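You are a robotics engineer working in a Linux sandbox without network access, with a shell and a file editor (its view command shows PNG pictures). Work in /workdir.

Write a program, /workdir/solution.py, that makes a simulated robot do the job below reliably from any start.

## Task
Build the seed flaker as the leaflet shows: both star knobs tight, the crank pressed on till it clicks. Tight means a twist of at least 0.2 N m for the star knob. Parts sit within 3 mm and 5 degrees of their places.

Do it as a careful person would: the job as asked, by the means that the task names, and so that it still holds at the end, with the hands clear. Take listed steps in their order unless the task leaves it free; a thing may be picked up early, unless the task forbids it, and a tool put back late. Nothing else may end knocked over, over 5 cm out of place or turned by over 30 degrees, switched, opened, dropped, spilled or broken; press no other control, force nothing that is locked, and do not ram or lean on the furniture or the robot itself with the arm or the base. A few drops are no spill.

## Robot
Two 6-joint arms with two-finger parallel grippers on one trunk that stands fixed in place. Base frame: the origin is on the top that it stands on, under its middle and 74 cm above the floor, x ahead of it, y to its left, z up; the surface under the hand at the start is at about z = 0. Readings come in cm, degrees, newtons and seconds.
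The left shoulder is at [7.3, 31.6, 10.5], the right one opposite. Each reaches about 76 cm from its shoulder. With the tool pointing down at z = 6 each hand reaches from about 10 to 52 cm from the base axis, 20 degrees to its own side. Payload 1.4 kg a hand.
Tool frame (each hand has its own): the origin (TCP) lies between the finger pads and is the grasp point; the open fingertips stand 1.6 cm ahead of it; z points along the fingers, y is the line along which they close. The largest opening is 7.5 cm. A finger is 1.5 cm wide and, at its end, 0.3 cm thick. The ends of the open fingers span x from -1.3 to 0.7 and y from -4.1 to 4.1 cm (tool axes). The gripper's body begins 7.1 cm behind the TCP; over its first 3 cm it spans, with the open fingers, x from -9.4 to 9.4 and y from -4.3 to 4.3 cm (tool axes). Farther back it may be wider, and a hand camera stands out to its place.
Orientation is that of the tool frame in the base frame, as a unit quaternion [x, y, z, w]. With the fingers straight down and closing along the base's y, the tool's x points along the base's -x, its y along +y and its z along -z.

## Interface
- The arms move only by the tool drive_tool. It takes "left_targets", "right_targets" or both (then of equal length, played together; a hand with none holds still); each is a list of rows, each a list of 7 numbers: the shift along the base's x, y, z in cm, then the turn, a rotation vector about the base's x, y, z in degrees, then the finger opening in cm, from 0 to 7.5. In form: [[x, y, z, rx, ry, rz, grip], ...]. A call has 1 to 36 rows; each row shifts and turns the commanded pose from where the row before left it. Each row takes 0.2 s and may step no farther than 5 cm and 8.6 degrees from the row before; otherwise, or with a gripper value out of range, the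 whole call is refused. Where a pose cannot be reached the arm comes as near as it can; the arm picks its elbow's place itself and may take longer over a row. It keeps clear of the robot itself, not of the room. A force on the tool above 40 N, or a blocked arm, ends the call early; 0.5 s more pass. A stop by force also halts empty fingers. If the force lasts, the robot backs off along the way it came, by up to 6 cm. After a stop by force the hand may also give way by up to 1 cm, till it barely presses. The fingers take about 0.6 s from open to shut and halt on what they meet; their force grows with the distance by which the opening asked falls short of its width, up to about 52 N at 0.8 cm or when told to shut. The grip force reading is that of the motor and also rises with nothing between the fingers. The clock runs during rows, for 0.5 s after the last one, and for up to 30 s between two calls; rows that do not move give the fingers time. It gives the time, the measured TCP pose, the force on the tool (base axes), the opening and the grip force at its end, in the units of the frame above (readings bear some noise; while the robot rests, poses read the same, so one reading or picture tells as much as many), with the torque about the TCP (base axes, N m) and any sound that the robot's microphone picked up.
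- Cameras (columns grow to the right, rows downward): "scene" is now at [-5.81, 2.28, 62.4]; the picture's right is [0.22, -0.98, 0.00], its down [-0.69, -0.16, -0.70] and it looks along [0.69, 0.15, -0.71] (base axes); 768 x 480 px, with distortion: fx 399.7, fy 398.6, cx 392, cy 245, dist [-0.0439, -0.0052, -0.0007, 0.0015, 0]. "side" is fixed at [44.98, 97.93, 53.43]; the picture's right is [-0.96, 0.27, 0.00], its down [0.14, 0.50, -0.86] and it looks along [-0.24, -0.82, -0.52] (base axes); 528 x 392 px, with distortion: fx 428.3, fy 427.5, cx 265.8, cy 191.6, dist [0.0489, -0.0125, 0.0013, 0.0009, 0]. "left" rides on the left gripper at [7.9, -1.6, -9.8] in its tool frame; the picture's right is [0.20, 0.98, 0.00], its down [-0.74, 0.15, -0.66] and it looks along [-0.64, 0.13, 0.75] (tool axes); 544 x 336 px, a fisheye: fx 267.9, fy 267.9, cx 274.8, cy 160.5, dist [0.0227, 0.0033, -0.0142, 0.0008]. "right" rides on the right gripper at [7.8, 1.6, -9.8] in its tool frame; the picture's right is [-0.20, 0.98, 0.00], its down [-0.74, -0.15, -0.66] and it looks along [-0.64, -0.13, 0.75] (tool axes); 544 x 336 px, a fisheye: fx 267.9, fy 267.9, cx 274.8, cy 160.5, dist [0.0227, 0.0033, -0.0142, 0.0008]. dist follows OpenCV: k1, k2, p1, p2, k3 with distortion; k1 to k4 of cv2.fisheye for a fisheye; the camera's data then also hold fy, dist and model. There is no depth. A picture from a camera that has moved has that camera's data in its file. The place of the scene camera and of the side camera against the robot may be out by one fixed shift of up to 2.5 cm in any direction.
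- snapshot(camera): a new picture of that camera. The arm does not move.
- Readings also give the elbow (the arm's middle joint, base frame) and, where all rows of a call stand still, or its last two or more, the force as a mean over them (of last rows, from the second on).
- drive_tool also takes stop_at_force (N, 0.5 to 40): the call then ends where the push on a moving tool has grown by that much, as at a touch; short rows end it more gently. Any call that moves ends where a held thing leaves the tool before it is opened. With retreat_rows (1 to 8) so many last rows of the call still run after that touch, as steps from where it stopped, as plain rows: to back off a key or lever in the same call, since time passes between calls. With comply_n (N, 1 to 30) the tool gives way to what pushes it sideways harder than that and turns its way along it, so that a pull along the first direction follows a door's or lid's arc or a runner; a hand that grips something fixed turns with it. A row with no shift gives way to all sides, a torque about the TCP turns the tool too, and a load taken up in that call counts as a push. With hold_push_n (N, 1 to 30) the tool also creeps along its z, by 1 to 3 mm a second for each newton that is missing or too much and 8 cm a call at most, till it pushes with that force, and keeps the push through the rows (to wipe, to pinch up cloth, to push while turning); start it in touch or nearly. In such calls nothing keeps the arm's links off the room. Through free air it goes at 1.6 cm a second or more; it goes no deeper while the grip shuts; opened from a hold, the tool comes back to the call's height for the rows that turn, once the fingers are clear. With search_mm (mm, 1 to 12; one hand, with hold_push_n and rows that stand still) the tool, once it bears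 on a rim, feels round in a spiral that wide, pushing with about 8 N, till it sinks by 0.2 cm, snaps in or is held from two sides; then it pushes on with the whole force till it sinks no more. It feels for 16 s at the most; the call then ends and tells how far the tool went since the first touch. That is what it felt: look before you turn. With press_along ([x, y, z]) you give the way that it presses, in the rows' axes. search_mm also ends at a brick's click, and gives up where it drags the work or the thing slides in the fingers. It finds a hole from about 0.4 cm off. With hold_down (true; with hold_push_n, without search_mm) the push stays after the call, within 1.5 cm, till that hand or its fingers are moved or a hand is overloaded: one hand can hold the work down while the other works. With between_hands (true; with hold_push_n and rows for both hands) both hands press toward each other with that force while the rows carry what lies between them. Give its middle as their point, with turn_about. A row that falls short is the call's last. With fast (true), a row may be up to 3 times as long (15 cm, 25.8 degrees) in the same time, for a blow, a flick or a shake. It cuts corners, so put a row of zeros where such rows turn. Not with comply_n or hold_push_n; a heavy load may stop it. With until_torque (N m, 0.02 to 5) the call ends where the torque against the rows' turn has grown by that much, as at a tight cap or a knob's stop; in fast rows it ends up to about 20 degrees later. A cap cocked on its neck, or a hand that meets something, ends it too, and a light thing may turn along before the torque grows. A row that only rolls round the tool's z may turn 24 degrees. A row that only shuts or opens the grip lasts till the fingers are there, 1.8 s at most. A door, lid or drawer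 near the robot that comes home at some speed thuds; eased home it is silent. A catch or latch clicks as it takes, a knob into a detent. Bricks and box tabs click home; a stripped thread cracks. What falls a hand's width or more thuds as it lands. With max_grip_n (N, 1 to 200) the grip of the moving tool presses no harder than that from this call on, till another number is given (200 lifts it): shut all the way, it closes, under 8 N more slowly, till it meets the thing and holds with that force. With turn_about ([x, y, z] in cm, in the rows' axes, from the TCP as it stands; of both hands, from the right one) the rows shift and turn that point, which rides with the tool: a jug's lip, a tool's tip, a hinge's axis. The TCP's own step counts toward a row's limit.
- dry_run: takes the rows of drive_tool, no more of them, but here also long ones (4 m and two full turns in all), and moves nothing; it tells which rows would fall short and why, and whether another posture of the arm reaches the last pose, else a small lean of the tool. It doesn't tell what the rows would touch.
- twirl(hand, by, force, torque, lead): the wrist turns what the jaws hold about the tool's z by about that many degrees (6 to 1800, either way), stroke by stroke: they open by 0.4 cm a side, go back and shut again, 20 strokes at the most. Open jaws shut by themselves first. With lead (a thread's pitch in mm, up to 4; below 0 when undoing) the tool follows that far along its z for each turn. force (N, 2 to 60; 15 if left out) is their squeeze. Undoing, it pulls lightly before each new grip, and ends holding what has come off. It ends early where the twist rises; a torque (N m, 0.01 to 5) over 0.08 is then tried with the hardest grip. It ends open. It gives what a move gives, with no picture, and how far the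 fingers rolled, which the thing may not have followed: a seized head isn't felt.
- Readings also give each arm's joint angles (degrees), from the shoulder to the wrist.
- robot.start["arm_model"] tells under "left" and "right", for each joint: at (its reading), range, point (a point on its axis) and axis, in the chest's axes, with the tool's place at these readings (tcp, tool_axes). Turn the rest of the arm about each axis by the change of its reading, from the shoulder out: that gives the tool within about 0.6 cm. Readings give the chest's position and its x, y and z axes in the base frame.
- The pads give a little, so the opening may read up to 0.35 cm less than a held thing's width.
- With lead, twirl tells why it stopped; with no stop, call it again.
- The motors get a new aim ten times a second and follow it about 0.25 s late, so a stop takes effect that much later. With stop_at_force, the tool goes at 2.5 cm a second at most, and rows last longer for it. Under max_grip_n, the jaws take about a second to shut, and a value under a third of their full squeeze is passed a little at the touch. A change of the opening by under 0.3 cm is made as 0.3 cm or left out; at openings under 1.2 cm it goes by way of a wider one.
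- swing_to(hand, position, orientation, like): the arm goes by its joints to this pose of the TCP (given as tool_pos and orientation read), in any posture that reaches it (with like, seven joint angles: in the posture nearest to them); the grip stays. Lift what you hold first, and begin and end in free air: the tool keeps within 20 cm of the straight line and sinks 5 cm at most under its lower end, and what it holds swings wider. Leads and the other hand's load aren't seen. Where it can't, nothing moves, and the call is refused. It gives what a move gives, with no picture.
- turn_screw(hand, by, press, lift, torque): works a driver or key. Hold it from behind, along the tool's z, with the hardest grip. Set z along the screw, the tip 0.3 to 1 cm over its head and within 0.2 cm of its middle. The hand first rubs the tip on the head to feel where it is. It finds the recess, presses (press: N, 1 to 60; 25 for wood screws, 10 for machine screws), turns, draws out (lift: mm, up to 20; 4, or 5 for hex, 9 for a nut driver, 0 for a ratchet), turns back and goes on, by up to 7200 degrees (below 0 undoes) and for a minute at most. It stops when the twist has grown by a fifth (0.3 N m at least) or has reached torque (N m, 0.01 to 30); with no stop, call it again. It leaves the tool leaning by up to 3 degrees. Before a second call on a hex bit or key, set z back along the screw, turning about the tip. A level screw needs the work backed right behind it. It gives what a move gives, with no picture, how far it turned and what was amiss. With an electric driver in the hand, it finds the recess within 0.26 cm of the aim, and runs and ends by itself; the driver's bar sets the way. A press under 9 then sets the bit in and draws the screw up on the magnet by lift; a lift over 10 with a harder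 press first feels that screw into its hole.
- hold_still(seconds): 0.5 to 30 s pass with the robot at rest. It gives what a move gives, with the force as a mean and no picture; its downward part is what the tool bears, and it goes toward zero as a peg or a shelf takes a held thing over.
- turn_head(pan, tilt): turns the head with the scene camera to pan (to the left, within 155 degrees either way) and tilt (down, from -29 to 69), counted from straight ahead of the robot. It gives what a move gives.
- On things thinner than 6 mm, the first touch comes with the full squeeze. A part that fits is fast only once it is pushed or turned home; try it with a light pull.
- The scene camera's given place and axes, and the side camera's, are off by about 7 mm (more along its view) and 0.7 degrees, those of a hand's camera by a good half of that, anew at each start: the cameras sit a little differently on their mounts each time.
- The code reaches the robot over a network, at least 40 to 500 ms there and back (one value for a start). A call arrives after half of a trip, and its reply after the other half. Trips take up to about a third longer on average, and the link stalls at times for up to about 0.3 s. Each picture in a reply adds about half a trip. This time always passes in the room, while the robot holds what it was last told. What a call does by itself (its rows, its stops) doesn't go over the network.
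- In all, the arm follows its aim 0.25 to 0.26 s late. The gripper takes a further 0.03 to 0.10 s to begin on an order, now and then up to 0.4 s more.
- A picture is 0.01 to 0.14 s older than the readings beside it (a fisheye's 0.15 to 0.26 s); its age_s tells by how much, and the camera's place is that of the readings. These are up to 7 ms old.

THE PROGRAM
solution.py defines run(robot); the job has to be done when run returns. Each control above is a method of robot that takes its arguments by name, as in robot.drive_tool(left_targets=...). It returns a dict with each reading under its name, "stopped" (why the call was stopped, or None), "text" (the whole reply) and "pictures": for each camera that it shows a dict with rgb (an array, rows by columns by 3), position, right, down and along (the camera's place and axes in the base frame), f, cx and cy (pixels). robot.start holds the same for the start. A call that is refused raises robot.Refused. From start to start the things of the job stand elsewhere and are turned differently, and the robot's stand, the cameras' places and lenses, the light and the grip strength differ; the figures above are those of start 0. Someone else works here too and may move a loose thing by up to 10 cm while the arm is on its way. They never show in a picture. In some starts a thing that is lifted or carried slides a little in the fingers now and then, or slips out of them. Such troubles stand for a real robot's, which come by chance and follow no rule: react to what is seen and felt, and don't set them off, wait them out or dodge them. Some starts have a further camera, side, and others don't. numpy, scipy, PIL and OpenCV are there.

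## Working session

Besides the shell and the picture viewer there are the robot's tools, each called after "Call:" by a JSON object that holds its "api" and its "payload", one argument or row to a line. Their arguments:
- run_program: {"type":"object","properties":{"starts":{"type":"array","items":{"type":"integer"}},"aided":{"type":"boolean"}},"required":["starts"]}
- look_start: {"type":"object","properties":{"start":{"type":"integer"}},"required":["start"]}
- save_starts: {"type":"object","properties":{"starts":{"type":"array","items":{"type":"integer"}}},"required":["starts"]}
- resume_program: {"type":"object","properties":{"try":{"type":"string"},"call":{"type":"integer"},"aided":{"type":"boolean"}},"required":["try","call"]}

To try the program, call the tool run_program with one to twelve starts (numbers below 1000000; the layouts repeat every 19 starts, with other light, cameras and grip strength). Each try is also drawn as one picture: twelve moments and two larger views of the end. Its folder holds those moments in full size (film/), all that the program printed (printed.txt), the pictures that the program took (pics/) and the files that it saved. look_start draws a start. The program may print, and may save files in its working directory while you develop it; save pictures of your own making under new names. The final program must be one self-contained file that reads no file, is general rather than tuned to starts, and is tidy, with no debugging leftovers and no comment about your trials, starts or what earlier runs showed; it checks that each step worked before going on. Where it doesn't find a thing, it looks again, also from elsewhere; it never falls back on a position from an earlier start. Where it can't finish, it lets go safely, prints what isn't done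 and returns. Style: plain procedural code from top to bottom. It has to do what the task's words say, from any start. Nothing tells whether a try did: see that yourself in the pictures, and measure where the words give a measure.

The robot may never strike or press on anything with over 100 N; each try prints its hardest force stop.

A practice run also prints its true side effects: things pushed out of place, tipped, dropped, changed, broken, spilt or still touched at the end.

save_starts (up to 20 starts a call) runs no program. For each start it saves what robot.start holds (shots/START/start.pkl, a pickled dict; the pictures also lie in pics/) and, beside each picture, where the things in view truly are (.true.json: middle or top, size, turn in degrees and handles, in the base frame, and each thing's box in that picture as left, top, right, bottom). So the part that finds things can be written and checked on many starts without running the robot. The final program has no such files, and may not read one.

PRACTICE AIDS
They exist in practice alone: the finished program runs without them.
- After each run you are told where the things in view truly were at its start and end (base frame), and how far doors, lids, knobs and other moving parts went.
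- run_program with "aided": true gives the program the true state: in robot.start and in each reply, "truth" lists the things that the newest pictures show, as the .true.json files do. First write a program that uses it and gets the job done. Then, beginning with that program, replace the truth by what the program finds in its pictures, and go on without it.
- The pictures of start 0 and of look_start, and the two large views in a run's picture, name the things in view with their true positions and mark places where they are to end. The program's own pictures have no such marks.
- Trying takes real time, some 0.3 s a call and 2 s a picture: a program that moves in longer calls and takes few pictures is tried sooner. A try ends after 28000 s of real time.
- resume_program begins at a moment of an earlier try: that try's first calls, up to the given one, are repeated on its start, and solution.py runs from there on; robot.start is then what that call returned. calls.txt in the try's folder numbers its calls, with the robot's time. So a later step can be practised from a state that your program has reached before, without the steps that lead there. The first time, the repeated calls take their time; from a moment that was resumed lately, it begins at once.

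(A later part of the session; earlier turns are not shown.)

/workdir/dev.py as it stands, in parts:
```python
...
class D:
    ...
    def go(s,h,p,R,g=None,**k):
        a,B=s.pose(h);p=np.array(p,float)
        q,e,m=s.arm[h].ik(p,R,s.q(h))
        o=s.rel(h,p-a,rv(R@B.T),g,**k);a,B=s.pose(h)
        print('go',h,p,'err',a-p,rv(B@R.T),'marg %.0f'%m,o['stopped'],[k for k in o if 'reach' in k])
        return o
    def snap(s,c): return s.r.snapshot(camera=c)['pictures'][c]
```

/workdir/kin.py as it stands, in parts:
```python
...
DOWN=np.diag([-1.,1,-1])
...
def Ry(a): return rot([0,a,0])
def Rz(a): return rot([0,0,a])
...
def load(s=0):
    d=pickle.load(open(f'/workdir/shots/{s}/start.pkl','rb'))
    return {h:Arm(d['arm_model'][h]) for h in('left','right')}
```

Call:
{"api": "run_program", "payload": {
  "starts": [0]
}}

```text
start 0: the program ran to its end; ended at 39 s after 31 calls; force stops 0; side effects: flaker leaflet is still touched; picture: runs/003_start0/film.png
truly, at the start (base frame, cm): flaker foot middle [40.7, 20.4, 1.3], turned 85.0 degrees; flaker side middle [44.5, 45.5, 7.0], turned -90.0 degrees; guard panel middle [42.0, 55.2, 3.4], turned -90.0 degrees; bearing block middle [33.0, 44.0, 1.9], turned -90.0 degrees; bearing block middle [27.0, 44.0, 1.9], turned -90.0 degrees; flaker side middle [44.5, 39.0, 7.0], turned 90.0 degrees; guard panel middle [47.5, 55.2, 3.4], turned -90.0 degrees; bearing block middle [33.0, 38.2, 1.9], turned -90.0 degrees; bearing block middle [27.0, 38.2, 1.9], turned -90.0 degrees; long roller middle [26.5, -4.4, 2.0], turned 0.0 degrees; short roller middle [33.2, -3.0, 2.0], turned 0.0 degrees; flaker top middle [30.5, 54.5, 1.9], turned -90.0 degrees; seed hopper middle [49.7, -21.7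, 3.9], turned -171.0 degrees; hopper lid middle [34.8, -22.0, 2.1], turned -90.0 degrees; flake drawer middle [44.4, -11.0, 2.2], turned -90.0 degrees; star knob middle [26.0, -17.5, 1.2], turned -90.0 degrees
truly, at the end (base frame, cm): flaker foot middle [40.7, 20.4, 1.3], turned 85.0 degrees; flaker side middle [44.5, 45.5, 7.0], turned -90.0 degrees; guard panel middle [42.0, 55.2, 3.4], turned -90.0 degrees; bearing block middle [33.0, 44.0, 1.9], turned -90.0 degrees; bearing block middle [27.0, 44.0, 1.9], turned -90.0 degrees; flaker side middle [44.5, 39.0, 7.0], turned 90.0 degrees; guard panel middle [47.5, 55.2, 3.4], turned -90.0 degrees; bearing block middle [33.0, 38.2, 1.9], turned -90.0 degrees; bearing block middle [27.0, 38.2, 1.9], turned -90.0 degrees; long roller middle [26.5, -4.4, 2.0], turned 0.0 degrees; short roller middle [33.2, -3.0, 2.0], turned 0.0 degrees; flaker top middle [30.5, 54.5, 1.9], turned -90.0 degrees; seed hopper middle [49.7, -21.7, 3.9], turned -171.0 degrees; hopper lid middle [34.8, -22.0, 2.1], turned -90.0 degrees; flake drawer middle [44.4, -11.0, 2.2], turned -90.0 degrees; star knob middle [26.0, -17.5, 1.2], turned -90.0 degrees
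go left [20. 50. 17.] err [-0.06  0.3  -0.35] [-0.34  0.46  0.  ] marg 2 None []
go left [30. 40. 24.] err [-0.03 -0.37  0.01] [0.1  0.57 0.5 ] marg 13 None []
go left [45. 28. 26.] err [-0.27  0.09  0.29] [ 0.4  -0.35 -0.1 ] marg 27 None []
go left [61.11 33.   22.78] err [ 0.38 -0.23  0.4 ] [ 0.06 -0.93  0.41] marg 42 None []
go left [61.11 23.   22.78] err [-0.02  0.21 -0.05] [-0.38 -0.16 -0.81] marg 40 None []
go left [61.11 13.   22.78] err [ 0.25  0.05 -0.21] [0.   0.31 0.  ] marg 23 None []
go left [57.66 13.   14.47] err [-0.08  0.17 -0.92] [1.13 0.92 0.24] marg 27 None []
go left [57.66 23.   14.47] err [-0.07 -0.41  0.29] [-0.36 -0.06  0.01] marg 36 None []
go left [57.66 31.   14.47] err [-0.04  0.04 -0.19] [-0.54 -0.02  0.19] marg 37 None []
go left [54.98 29.    8.  ] err [0.05 0.29 0.21] [-0.22 -0.06 -0.43] marg 56 None []
go left [54.98 21.    8.  ] err [-0.17  0.02  0.88] [-0.11 -1.22 -0.03] marg 54 None []
go left [54.98 13.    8.  ] err [-0.04  0.04 -0.17] [ 0.11 -0.17  0.03] marg 49 None []
go left [45. 20. 22.] err [ 0.48 -0.41 -0.54] [0.27 0.85 0.59] marg 35 None []
go left [30. 40. 24.] err [-0.05  0.31  0.01] [-0.19  0.2  -0.17] marg 13 None []
go right [ 42. -25.  22.] err [-0.06  0.11 -0.31] [-0.06  0.93  0.22] marg 22 None []
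go right [48.  0. 24.] err [-0.15 -0.1   0.64] [ 0.71 -0.77 -0.31] marg 29 None []
go right [61.11  4.   22.78] err [-6.81 -2.17  0.68] [-1.8   4.26 -0.54] marg 6 None ['right hand out of reach, approached as far as the arm can']
go right [57.66  4.   14.47] err [-3.02 -1.94  8.38] [ 2.89 -7.71 -0.12] marg 18 None ['right hand out of reach, approached as far as the arm can']
go right [54.98  4.    8.  ] err [ 0.59 -0.19  1.65] [ 0.62 -1.91 -0.15] marg 50 None []
```

```bash
cd /workdir; cat > leaf.py <<'EOF'
from geo import *
import glob
nrm=np.array([-np.cos(np.radians(22.5)),0,np.sin(np.radians(22.5))]);up=np.array([nrm[2],0,-nrm[0]])
ims=[]
for f in sorted(glob.glob('runs/003_start0/pics/*.png')):
    if '000_' in f: continue
    c=json.load(open(f[:-4]+'.json'));im=cv2.imread(f)
    ims.append(cv2.rotate(im,cv2.ROTATE_180))
while len(ims)%3: ims.append(ims[0]*0)
cv2.imwrite('v/leaf.png',np.vstack([np.hstack(ims[i:i+3]) for i in range(0,len(ims),3)]))
EOF
python3 leaf.py; ls runs/003_start0/pics/*.png
```

```text
runs/003_start0/pics/000_left.png
runs/003_start0/pics/000_right.png
runs/003_start0/pics/000_scene.png
runs/003_start0/pics/000_side.png
runs/003_start0/pics/006_left.png
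runs/003_start0/pics/008_left.png
runs/003_start0/pics/011_left.png
runs/003_start0/pics/013_left.png
runs/003_start0/pics/015_left.png
runs/003_start0/pics/018_left.png
runs/003_start0/pics/020_left.png
runs/003_start0/pics/022_left.png
runs/003_start0/pics/025_left.png
runs/003_start0/pics/033_right.png
runs/003_start0/pics/035_right.png
runs/003_start0/pics/037_right.png
```

View /workdir/v/leaf.png

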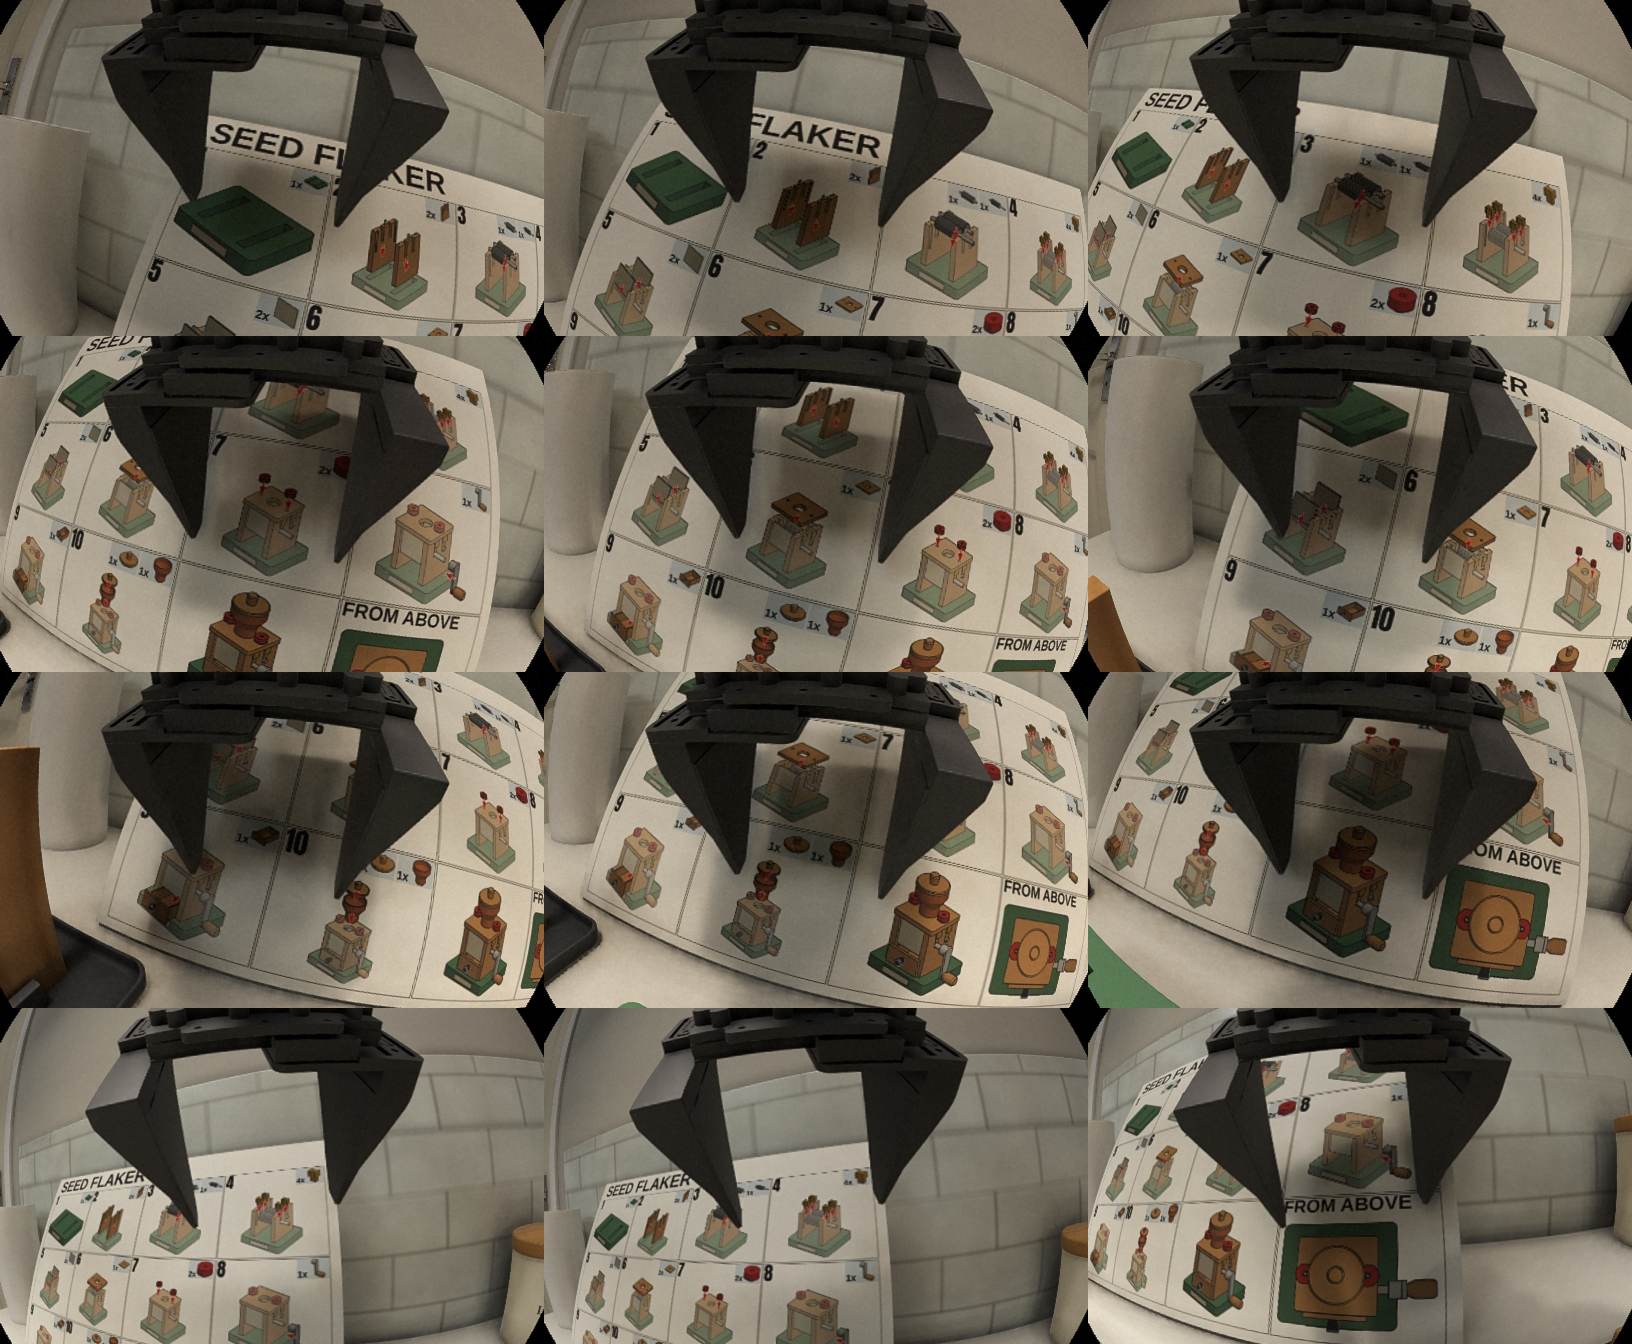

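```bash
cd /workdir; cat > leaf.py <<'EOF'
import cv2,numpy as np
W=cv2.imread('v/leaf.png')
def crop(x,y,s,g=1.0):
    im=W[y-s:y+s,x-s:x+s]; im=cv2.resize(im,(480,480),interpolation=cv2.INTER_LANCZOS4)
    return cv2.warpAffine((np.clip(im/255.*g,0,1)**.8*255).astype('u1'),cv2.getRotationMatrix2D((240,240),10,1),(480,480))
L=[crop(797,222,55,2.2),crop(1350,218,55,2.3),crop(946,254,52,1.3),crop(1500,243,52,1.3),crop(1305,528,55,2.5),crop(790,540,55,2.3),crop(420,555,58,1.1),crop(1345,892,70,2.3),crop(1355,1275,85,1.8)]
cv2.imwrite('v/leaf2.png',np.vstack([np.hstack(L[i:i+3]) for i in(0,3,6)]))
EOF
python3 leaf.py
```

```text
(no output)
```

View /workdir/v/leaf2.png

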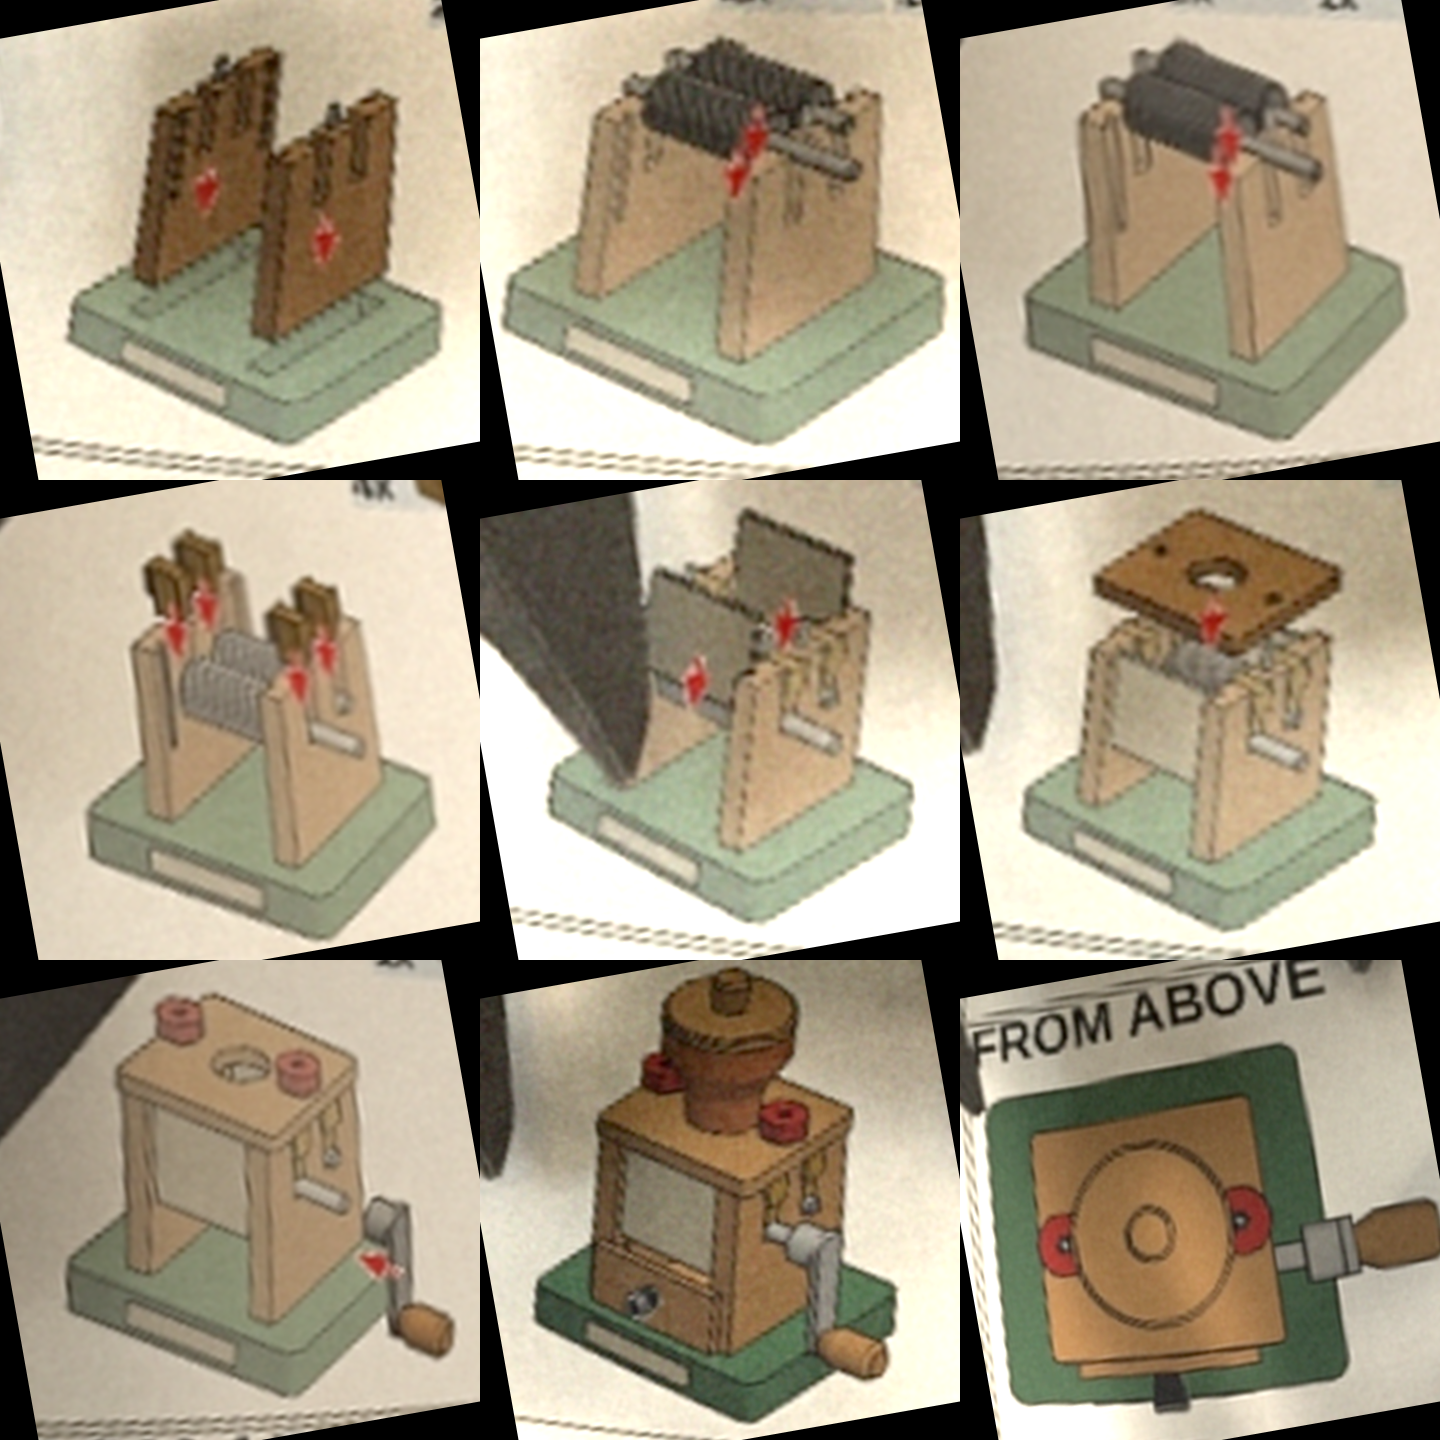

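```bash
cd /workdir; cat >> dev.py <<'EOF'
    def T(s,az,tilt,roll=0): return Rz(az)@Ry(-tilt)@DOWN@Rz(roll)
    def view(s,h,p,az,tilt,roll=0,n=1):
        s.go(h,p,s.T(az,tilt,roll)); c=s.snap(h); s.log=getattr(s,'log',[]); s.log.append((h,{k:v for k,v in s.o.items() if k!='pictures'},c)); return c
    def save(s):
        import pickle; pickle.dump(s.log,open('log.pkl','wb'))
EOF
cat > solution.py <<'EOF'
import sys; sys.path.insert(0,'/workdir')
from dev import *
def run(robot):
    d=D(robot)
    v=lambda *a: d.view('left',*a)
    v([28,41,7],0,0); v([30,41,6],0,20); v([30,43,6],60,15); v([30,41,6],90,0);
    v([33,54,6],30,0); v([33,54,5],40,25); v([33,50,9],0,10)
    v([37,55,6],10,25); v([37,55,11],20,15); v([44,55,10],40,25)
    v([37,52,17],20,20); v([44,43,17],10,20); v([40,42,16],10,15); v([37,42,12],0,15);v([36,42,8],0,10)
    v([36,30,12],30,10); v([44,33,11],75,15); v([44,32,8],80,10); v([44,31,14],60,20)
    v([40,20,12],-10,0); v([41,20,6],0,0); v([43,17,5],0,0);v([42,18,6],-80,0); v([36,20,6],-20,25)
    v([30,30,15],0,0)
    v=lambda *a: d.view('right',*a)
    v([36,-22,9],0,0); v([35,-21,6],10,30); v([28,-20,4.5],0,0); v([28,-20,4.5],20,30)
    v([27,-5,6.5],0,0);v([30,-5,6.5],90,0);v([27,-8,6.5],90,25);v([26,-4,6],10,30)
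    v([43,-11,7],0,10); v([43,-11,7],80,15); v([39,-11,6],20,30)
    v([43,-2,6],0,15);v([42,-3,5],80,20); v([42,-1,5],30,30)
    v([42,-15,12],0,15);v([48,-21,11],0,15);v([44,-21,7],10,30)
    d.save()
EOF
cat > mont.py <<'EOF'
import sys,pickle,cv2,numpy as np
def mont(ims,fn,cols=3):
    ims=list(ims)
    while len(ims)%cols: ims.append(ims[0]*0)
    cv2.imwrite(fn,np.vstack([np.hstack(ims[i:i+cols]) for i in range(0,len(ims),cols)]))
def bright(rgb,g=.7): return ((rgb[...,::-1]/255.)**g*255).astype('u1')
if __name__=='__main__':
    L=pickle.load(open(sys.argv[1]+'/log.pkl','rb'));ims=[]
    for i in eval(sys.argv[2]):
        im=cv2.rotate(bright(L[i][2]['rgb']),cv2.ROTATE_180)[60:];cv2.putText(im,str(i),(30,30),0,.8,(0,255,255),2);ims.append(im)
    mont(ims,'v/m.png')
EOF
```

```text
(no output)
```

Call:
{"api": "run_program", "payload": {
  "starts": [0]
}}

```text
start 0: the program ran to its end; ended at 101 s after 84 calls; force stops 0; side effects: none; picture: runs/004_start0/film.png
truly, at the start (base frame, cm): flaker foot middle [40.7, 20.4, 1.3], turned 85.0 degrees; flaker side middle [44.5, 45.5, 7.0], turned -90.0 degrees; guard panel middle [42.0, 55.2, 3.4], turned -90.0 degrees; bearing block middle [33.0, 44.0, 1.9], turned -90.0 degrees; bearing block middle [27.0, 44.0, 1.9], turned -90.0 degrees; flaker side middle [44.5, 39.0, 7.0], turned 90.0 degrees; guard panel middle [47.5, 55.2, 3.4], turned -90.0 degrees; bearing block middle [33.0, 38.2, 1.9], turned -90.0 degrees; bearing block middle [27.0, 38.2, 1.9], turned -90.0 degrees; long roller middle [26.5, -4.4, 2.0], turned 0.0 degrees; short roller middle [33.2, -3.0, 2.0], turned 0.0 degrees; flaker top middle [30.5, 54.5, 1.9], turned -90.0 degrees; seed hopper middle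 [49.7, -21.7, 3.9], turned -171.0 degrees; hopper lid middle [34.8, -22.0, 2.1], turned -90.0 degrees; flake drawer middle [44.4, -11.0, 2.2], turned -90.0 degrees; star knob middle [26.0, -17.5, 1.2], turned -90.0 degrees
truly, at the end (base frame, cm): flaker foot middle [40.7, 20.4, 1.3], turned 85.0 degrees; flaker side middle [44.6, 45.5, 7.0], turned -90.0 degrees; guard panel middle [42.0, 55.3, 3.4], turned -90.0 degrees; bearing block middle [33.0, 44.0, 1.9], turned -90.0 degrees; bearing block middle [29.7, 40.4, 1.9], turned -91.0 degrees; flaker side middle [44.5, 39.0, 7.0], turned 90.0 degrees; guard panel middle [47.5, 55.3, 3.4], turned -90.0 degrees; bearing block middle [33.0, 38.2, 1.9], turned -90.0 degrees; bearing block middle [27.0, 38.2, 1.9], turned -90.0 degrees; long roller middle [26.5, -4.4, 2.0], turned 0.0 degrees; short roller middle [33.2, -3.0, 2.0], turned 0.0 degrees; flaker top middle [30.5, 54.5, 1.9], turned -90.0 degrees; seed hopper middle [49.7, -21.7, 3.9], turned -171.0 degrees; hopper lid middle [34.8, -22.0, 2.1], turned -90.0 degrees; flake drawer middle [44.4, -11.0, 2.2], turned -90.0 degrees; star knob middle [26.0, -17.5, 1.2], turned -90.0 degrees
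one []
go left [40. 42. 16.] err [ 0.7   0.17 -0.35] [-0.2   0.45  0.05] marg 16 None []
go left [37. 42. 12.] err [-0.36 -0.35  0.38] [ 0.61  0.41 -0.27] marg 26 None []
go left [36. 42.  8.] err [-0.13  0.    0.68] [-0.23 -1.25 -0.02] marg 30 None []
go left [36. 30. 12.] err [-0.25  0.27 -1.32] [-0.7   1.51 -0.13] marg 21 None []
go left [44. 33. 11.] err [ 0.12 -0.38  0.77] [ 0.57 -0.74 -0.5 ] marg 15 None []
go left [44. 32.  8.] err [0.13 0.16 0.59] [ 0.5  -0.08  0.14] marg 19 None []
go left [44. 31. 14.] err [-0.15  0.19 -1.45] [-0.83  1.33  1.26] marg 15 None []
go left [40. 20. 12.] err [0.13 0.25 0.9 ] [-0.47 -1.45  0.36] marg 6 None []
go left [41. 20.  6.] err [ 0.08 -0.39  0.4 ] [-0.34 -0.23 -1.95] marg 19 None []
go left [43. 17.  5.] err [ 0.    0.23 -0.25] [-0.34  0.23  0.92] marg 17 None []
go left [42. 18.  6.] err [-0.04 -0.1  -0.77] [0.6  0.54 0.8 ] marg 19 None []
go left [36. 20.  6.] err [-0.08 -0.31  0.24] [ 0.8   0.21 -0.95] marg 53 None []
go left [30. 30. 15.] err [-0.03 -0.1   0.13] [ 0.   -0.8  -0.11] marg 7 None []
go right [ 36. -22.   9.] err [ 0.07 -0.15 -0.2 ] [0.46 1.03 0.11] marg 18 None []
go right [ 35. -21.   6.] err [0.   0.23 0.17] [ 0.11 -0.24 -0.59] marg 45 None []
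go right [ 28.  -20.    4.5] err [-0.1  -0.38  0.03] [-0.57 -1.26  0.46] marg 31 None []
go right [ 28.  -20.    4.5] err [0.09 0.39 0.03] [ 0.48  1.31 -0.39] marg 32 None []
go right [27.  -5.   6.5] err [ 0.13 -0.27 -0.04] [-0.34 -1.03  0.69] marg 23 None []
go right [30.  -5.   6.5] err [0.   0.17 0.04] [-0.41 -0.41 -0.32] marg 21 None []
go right [27.  -8.   6.5] err [-0.12  0.08 -0.24] [-0.76  0.54  0.2 ] marg 44 None []
go right [26. -4.  6.] err [-0.18 -0.31  0.07] [ 0.29 -0.62  0.64] marg 50 None []
go right [ 43. -11.   7.] err [0.03 0.04 0.19] [-0.57 -0.67 -0.05] marg 23 None []
go right [ 43. -11.   7.] err [ 0.26  0.02 -0.58] [-1.26  0.36 -0.61] marg 25 None []
go right [ 39. -11.   6.] err [-0.02  0.14  0.25] [ 0.07 -0.15  0.76] marg 59 None []
go right [43. -2.  6.] err [-0.1  -0.07  0.36] [ 0.34 -0.87  0.04] marg 23 None []
go right [42. -3.  5.] err [ 0.29  0.28 -0.55] [-0.53 -0.82 -0.53] marg 33 None []
go right [42. -1.  5.] err [-0.14 -0.18 -0.02] [0.14 0.73 0.59] marg 56 None []
go right [ 42. -15.  12.] err [-0.39  0.21 -0.15] [-0.29 -0.06  0.42] marg 22 None []
go right [ 48. -21.  11.] err [ 0.06 -0.19  0.77] [-0.14 -1.21 -0.71] marg 21 None []
go right [ 44. -21.   7.] err [ 0.52 -0.17 -0.41] [-0.3   1.26 -0.43] marg 57 None []
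```

```bash
cd /workdir; python3 mont.py runs/004_start0 "[0,1,2,3,5,7,8,9,10,11,12,13,14,15,16,17,18,19,20,22,23]"
```

```text
(no output)
```

View /workdir/v/m.png

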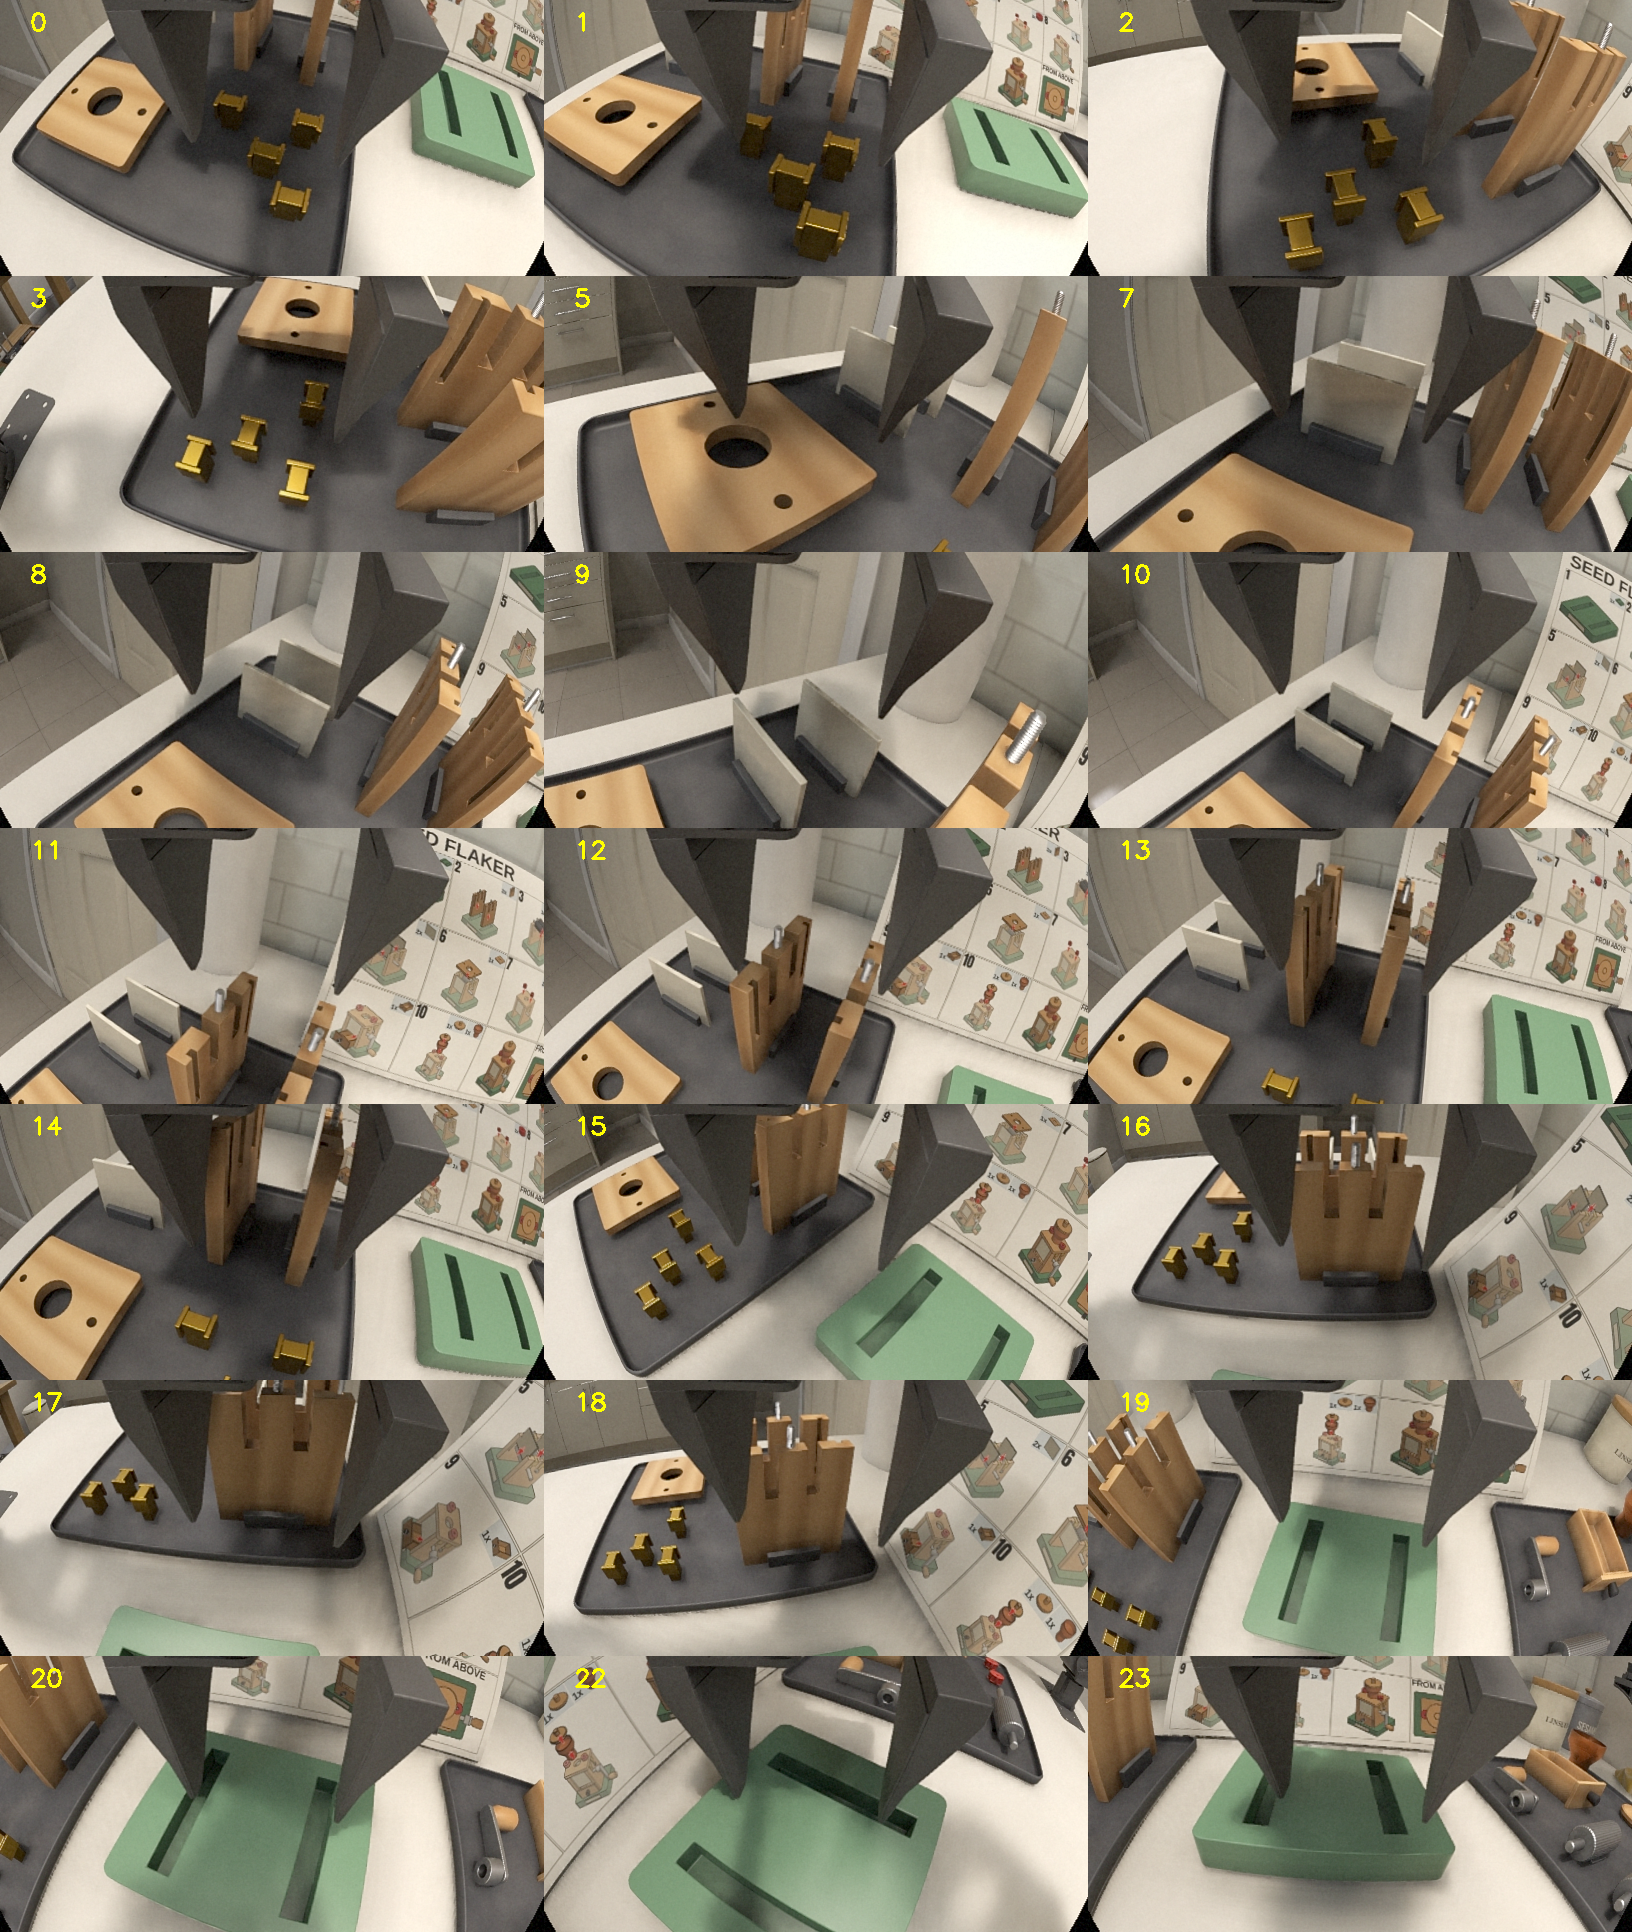

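```bash
cd /workdir; python3 mont.py runs/004_start0 "[25,26,27,28,29,30,31,32,33,34,35,36,37,38,39,40,41]"
```

```text
(no output)
```

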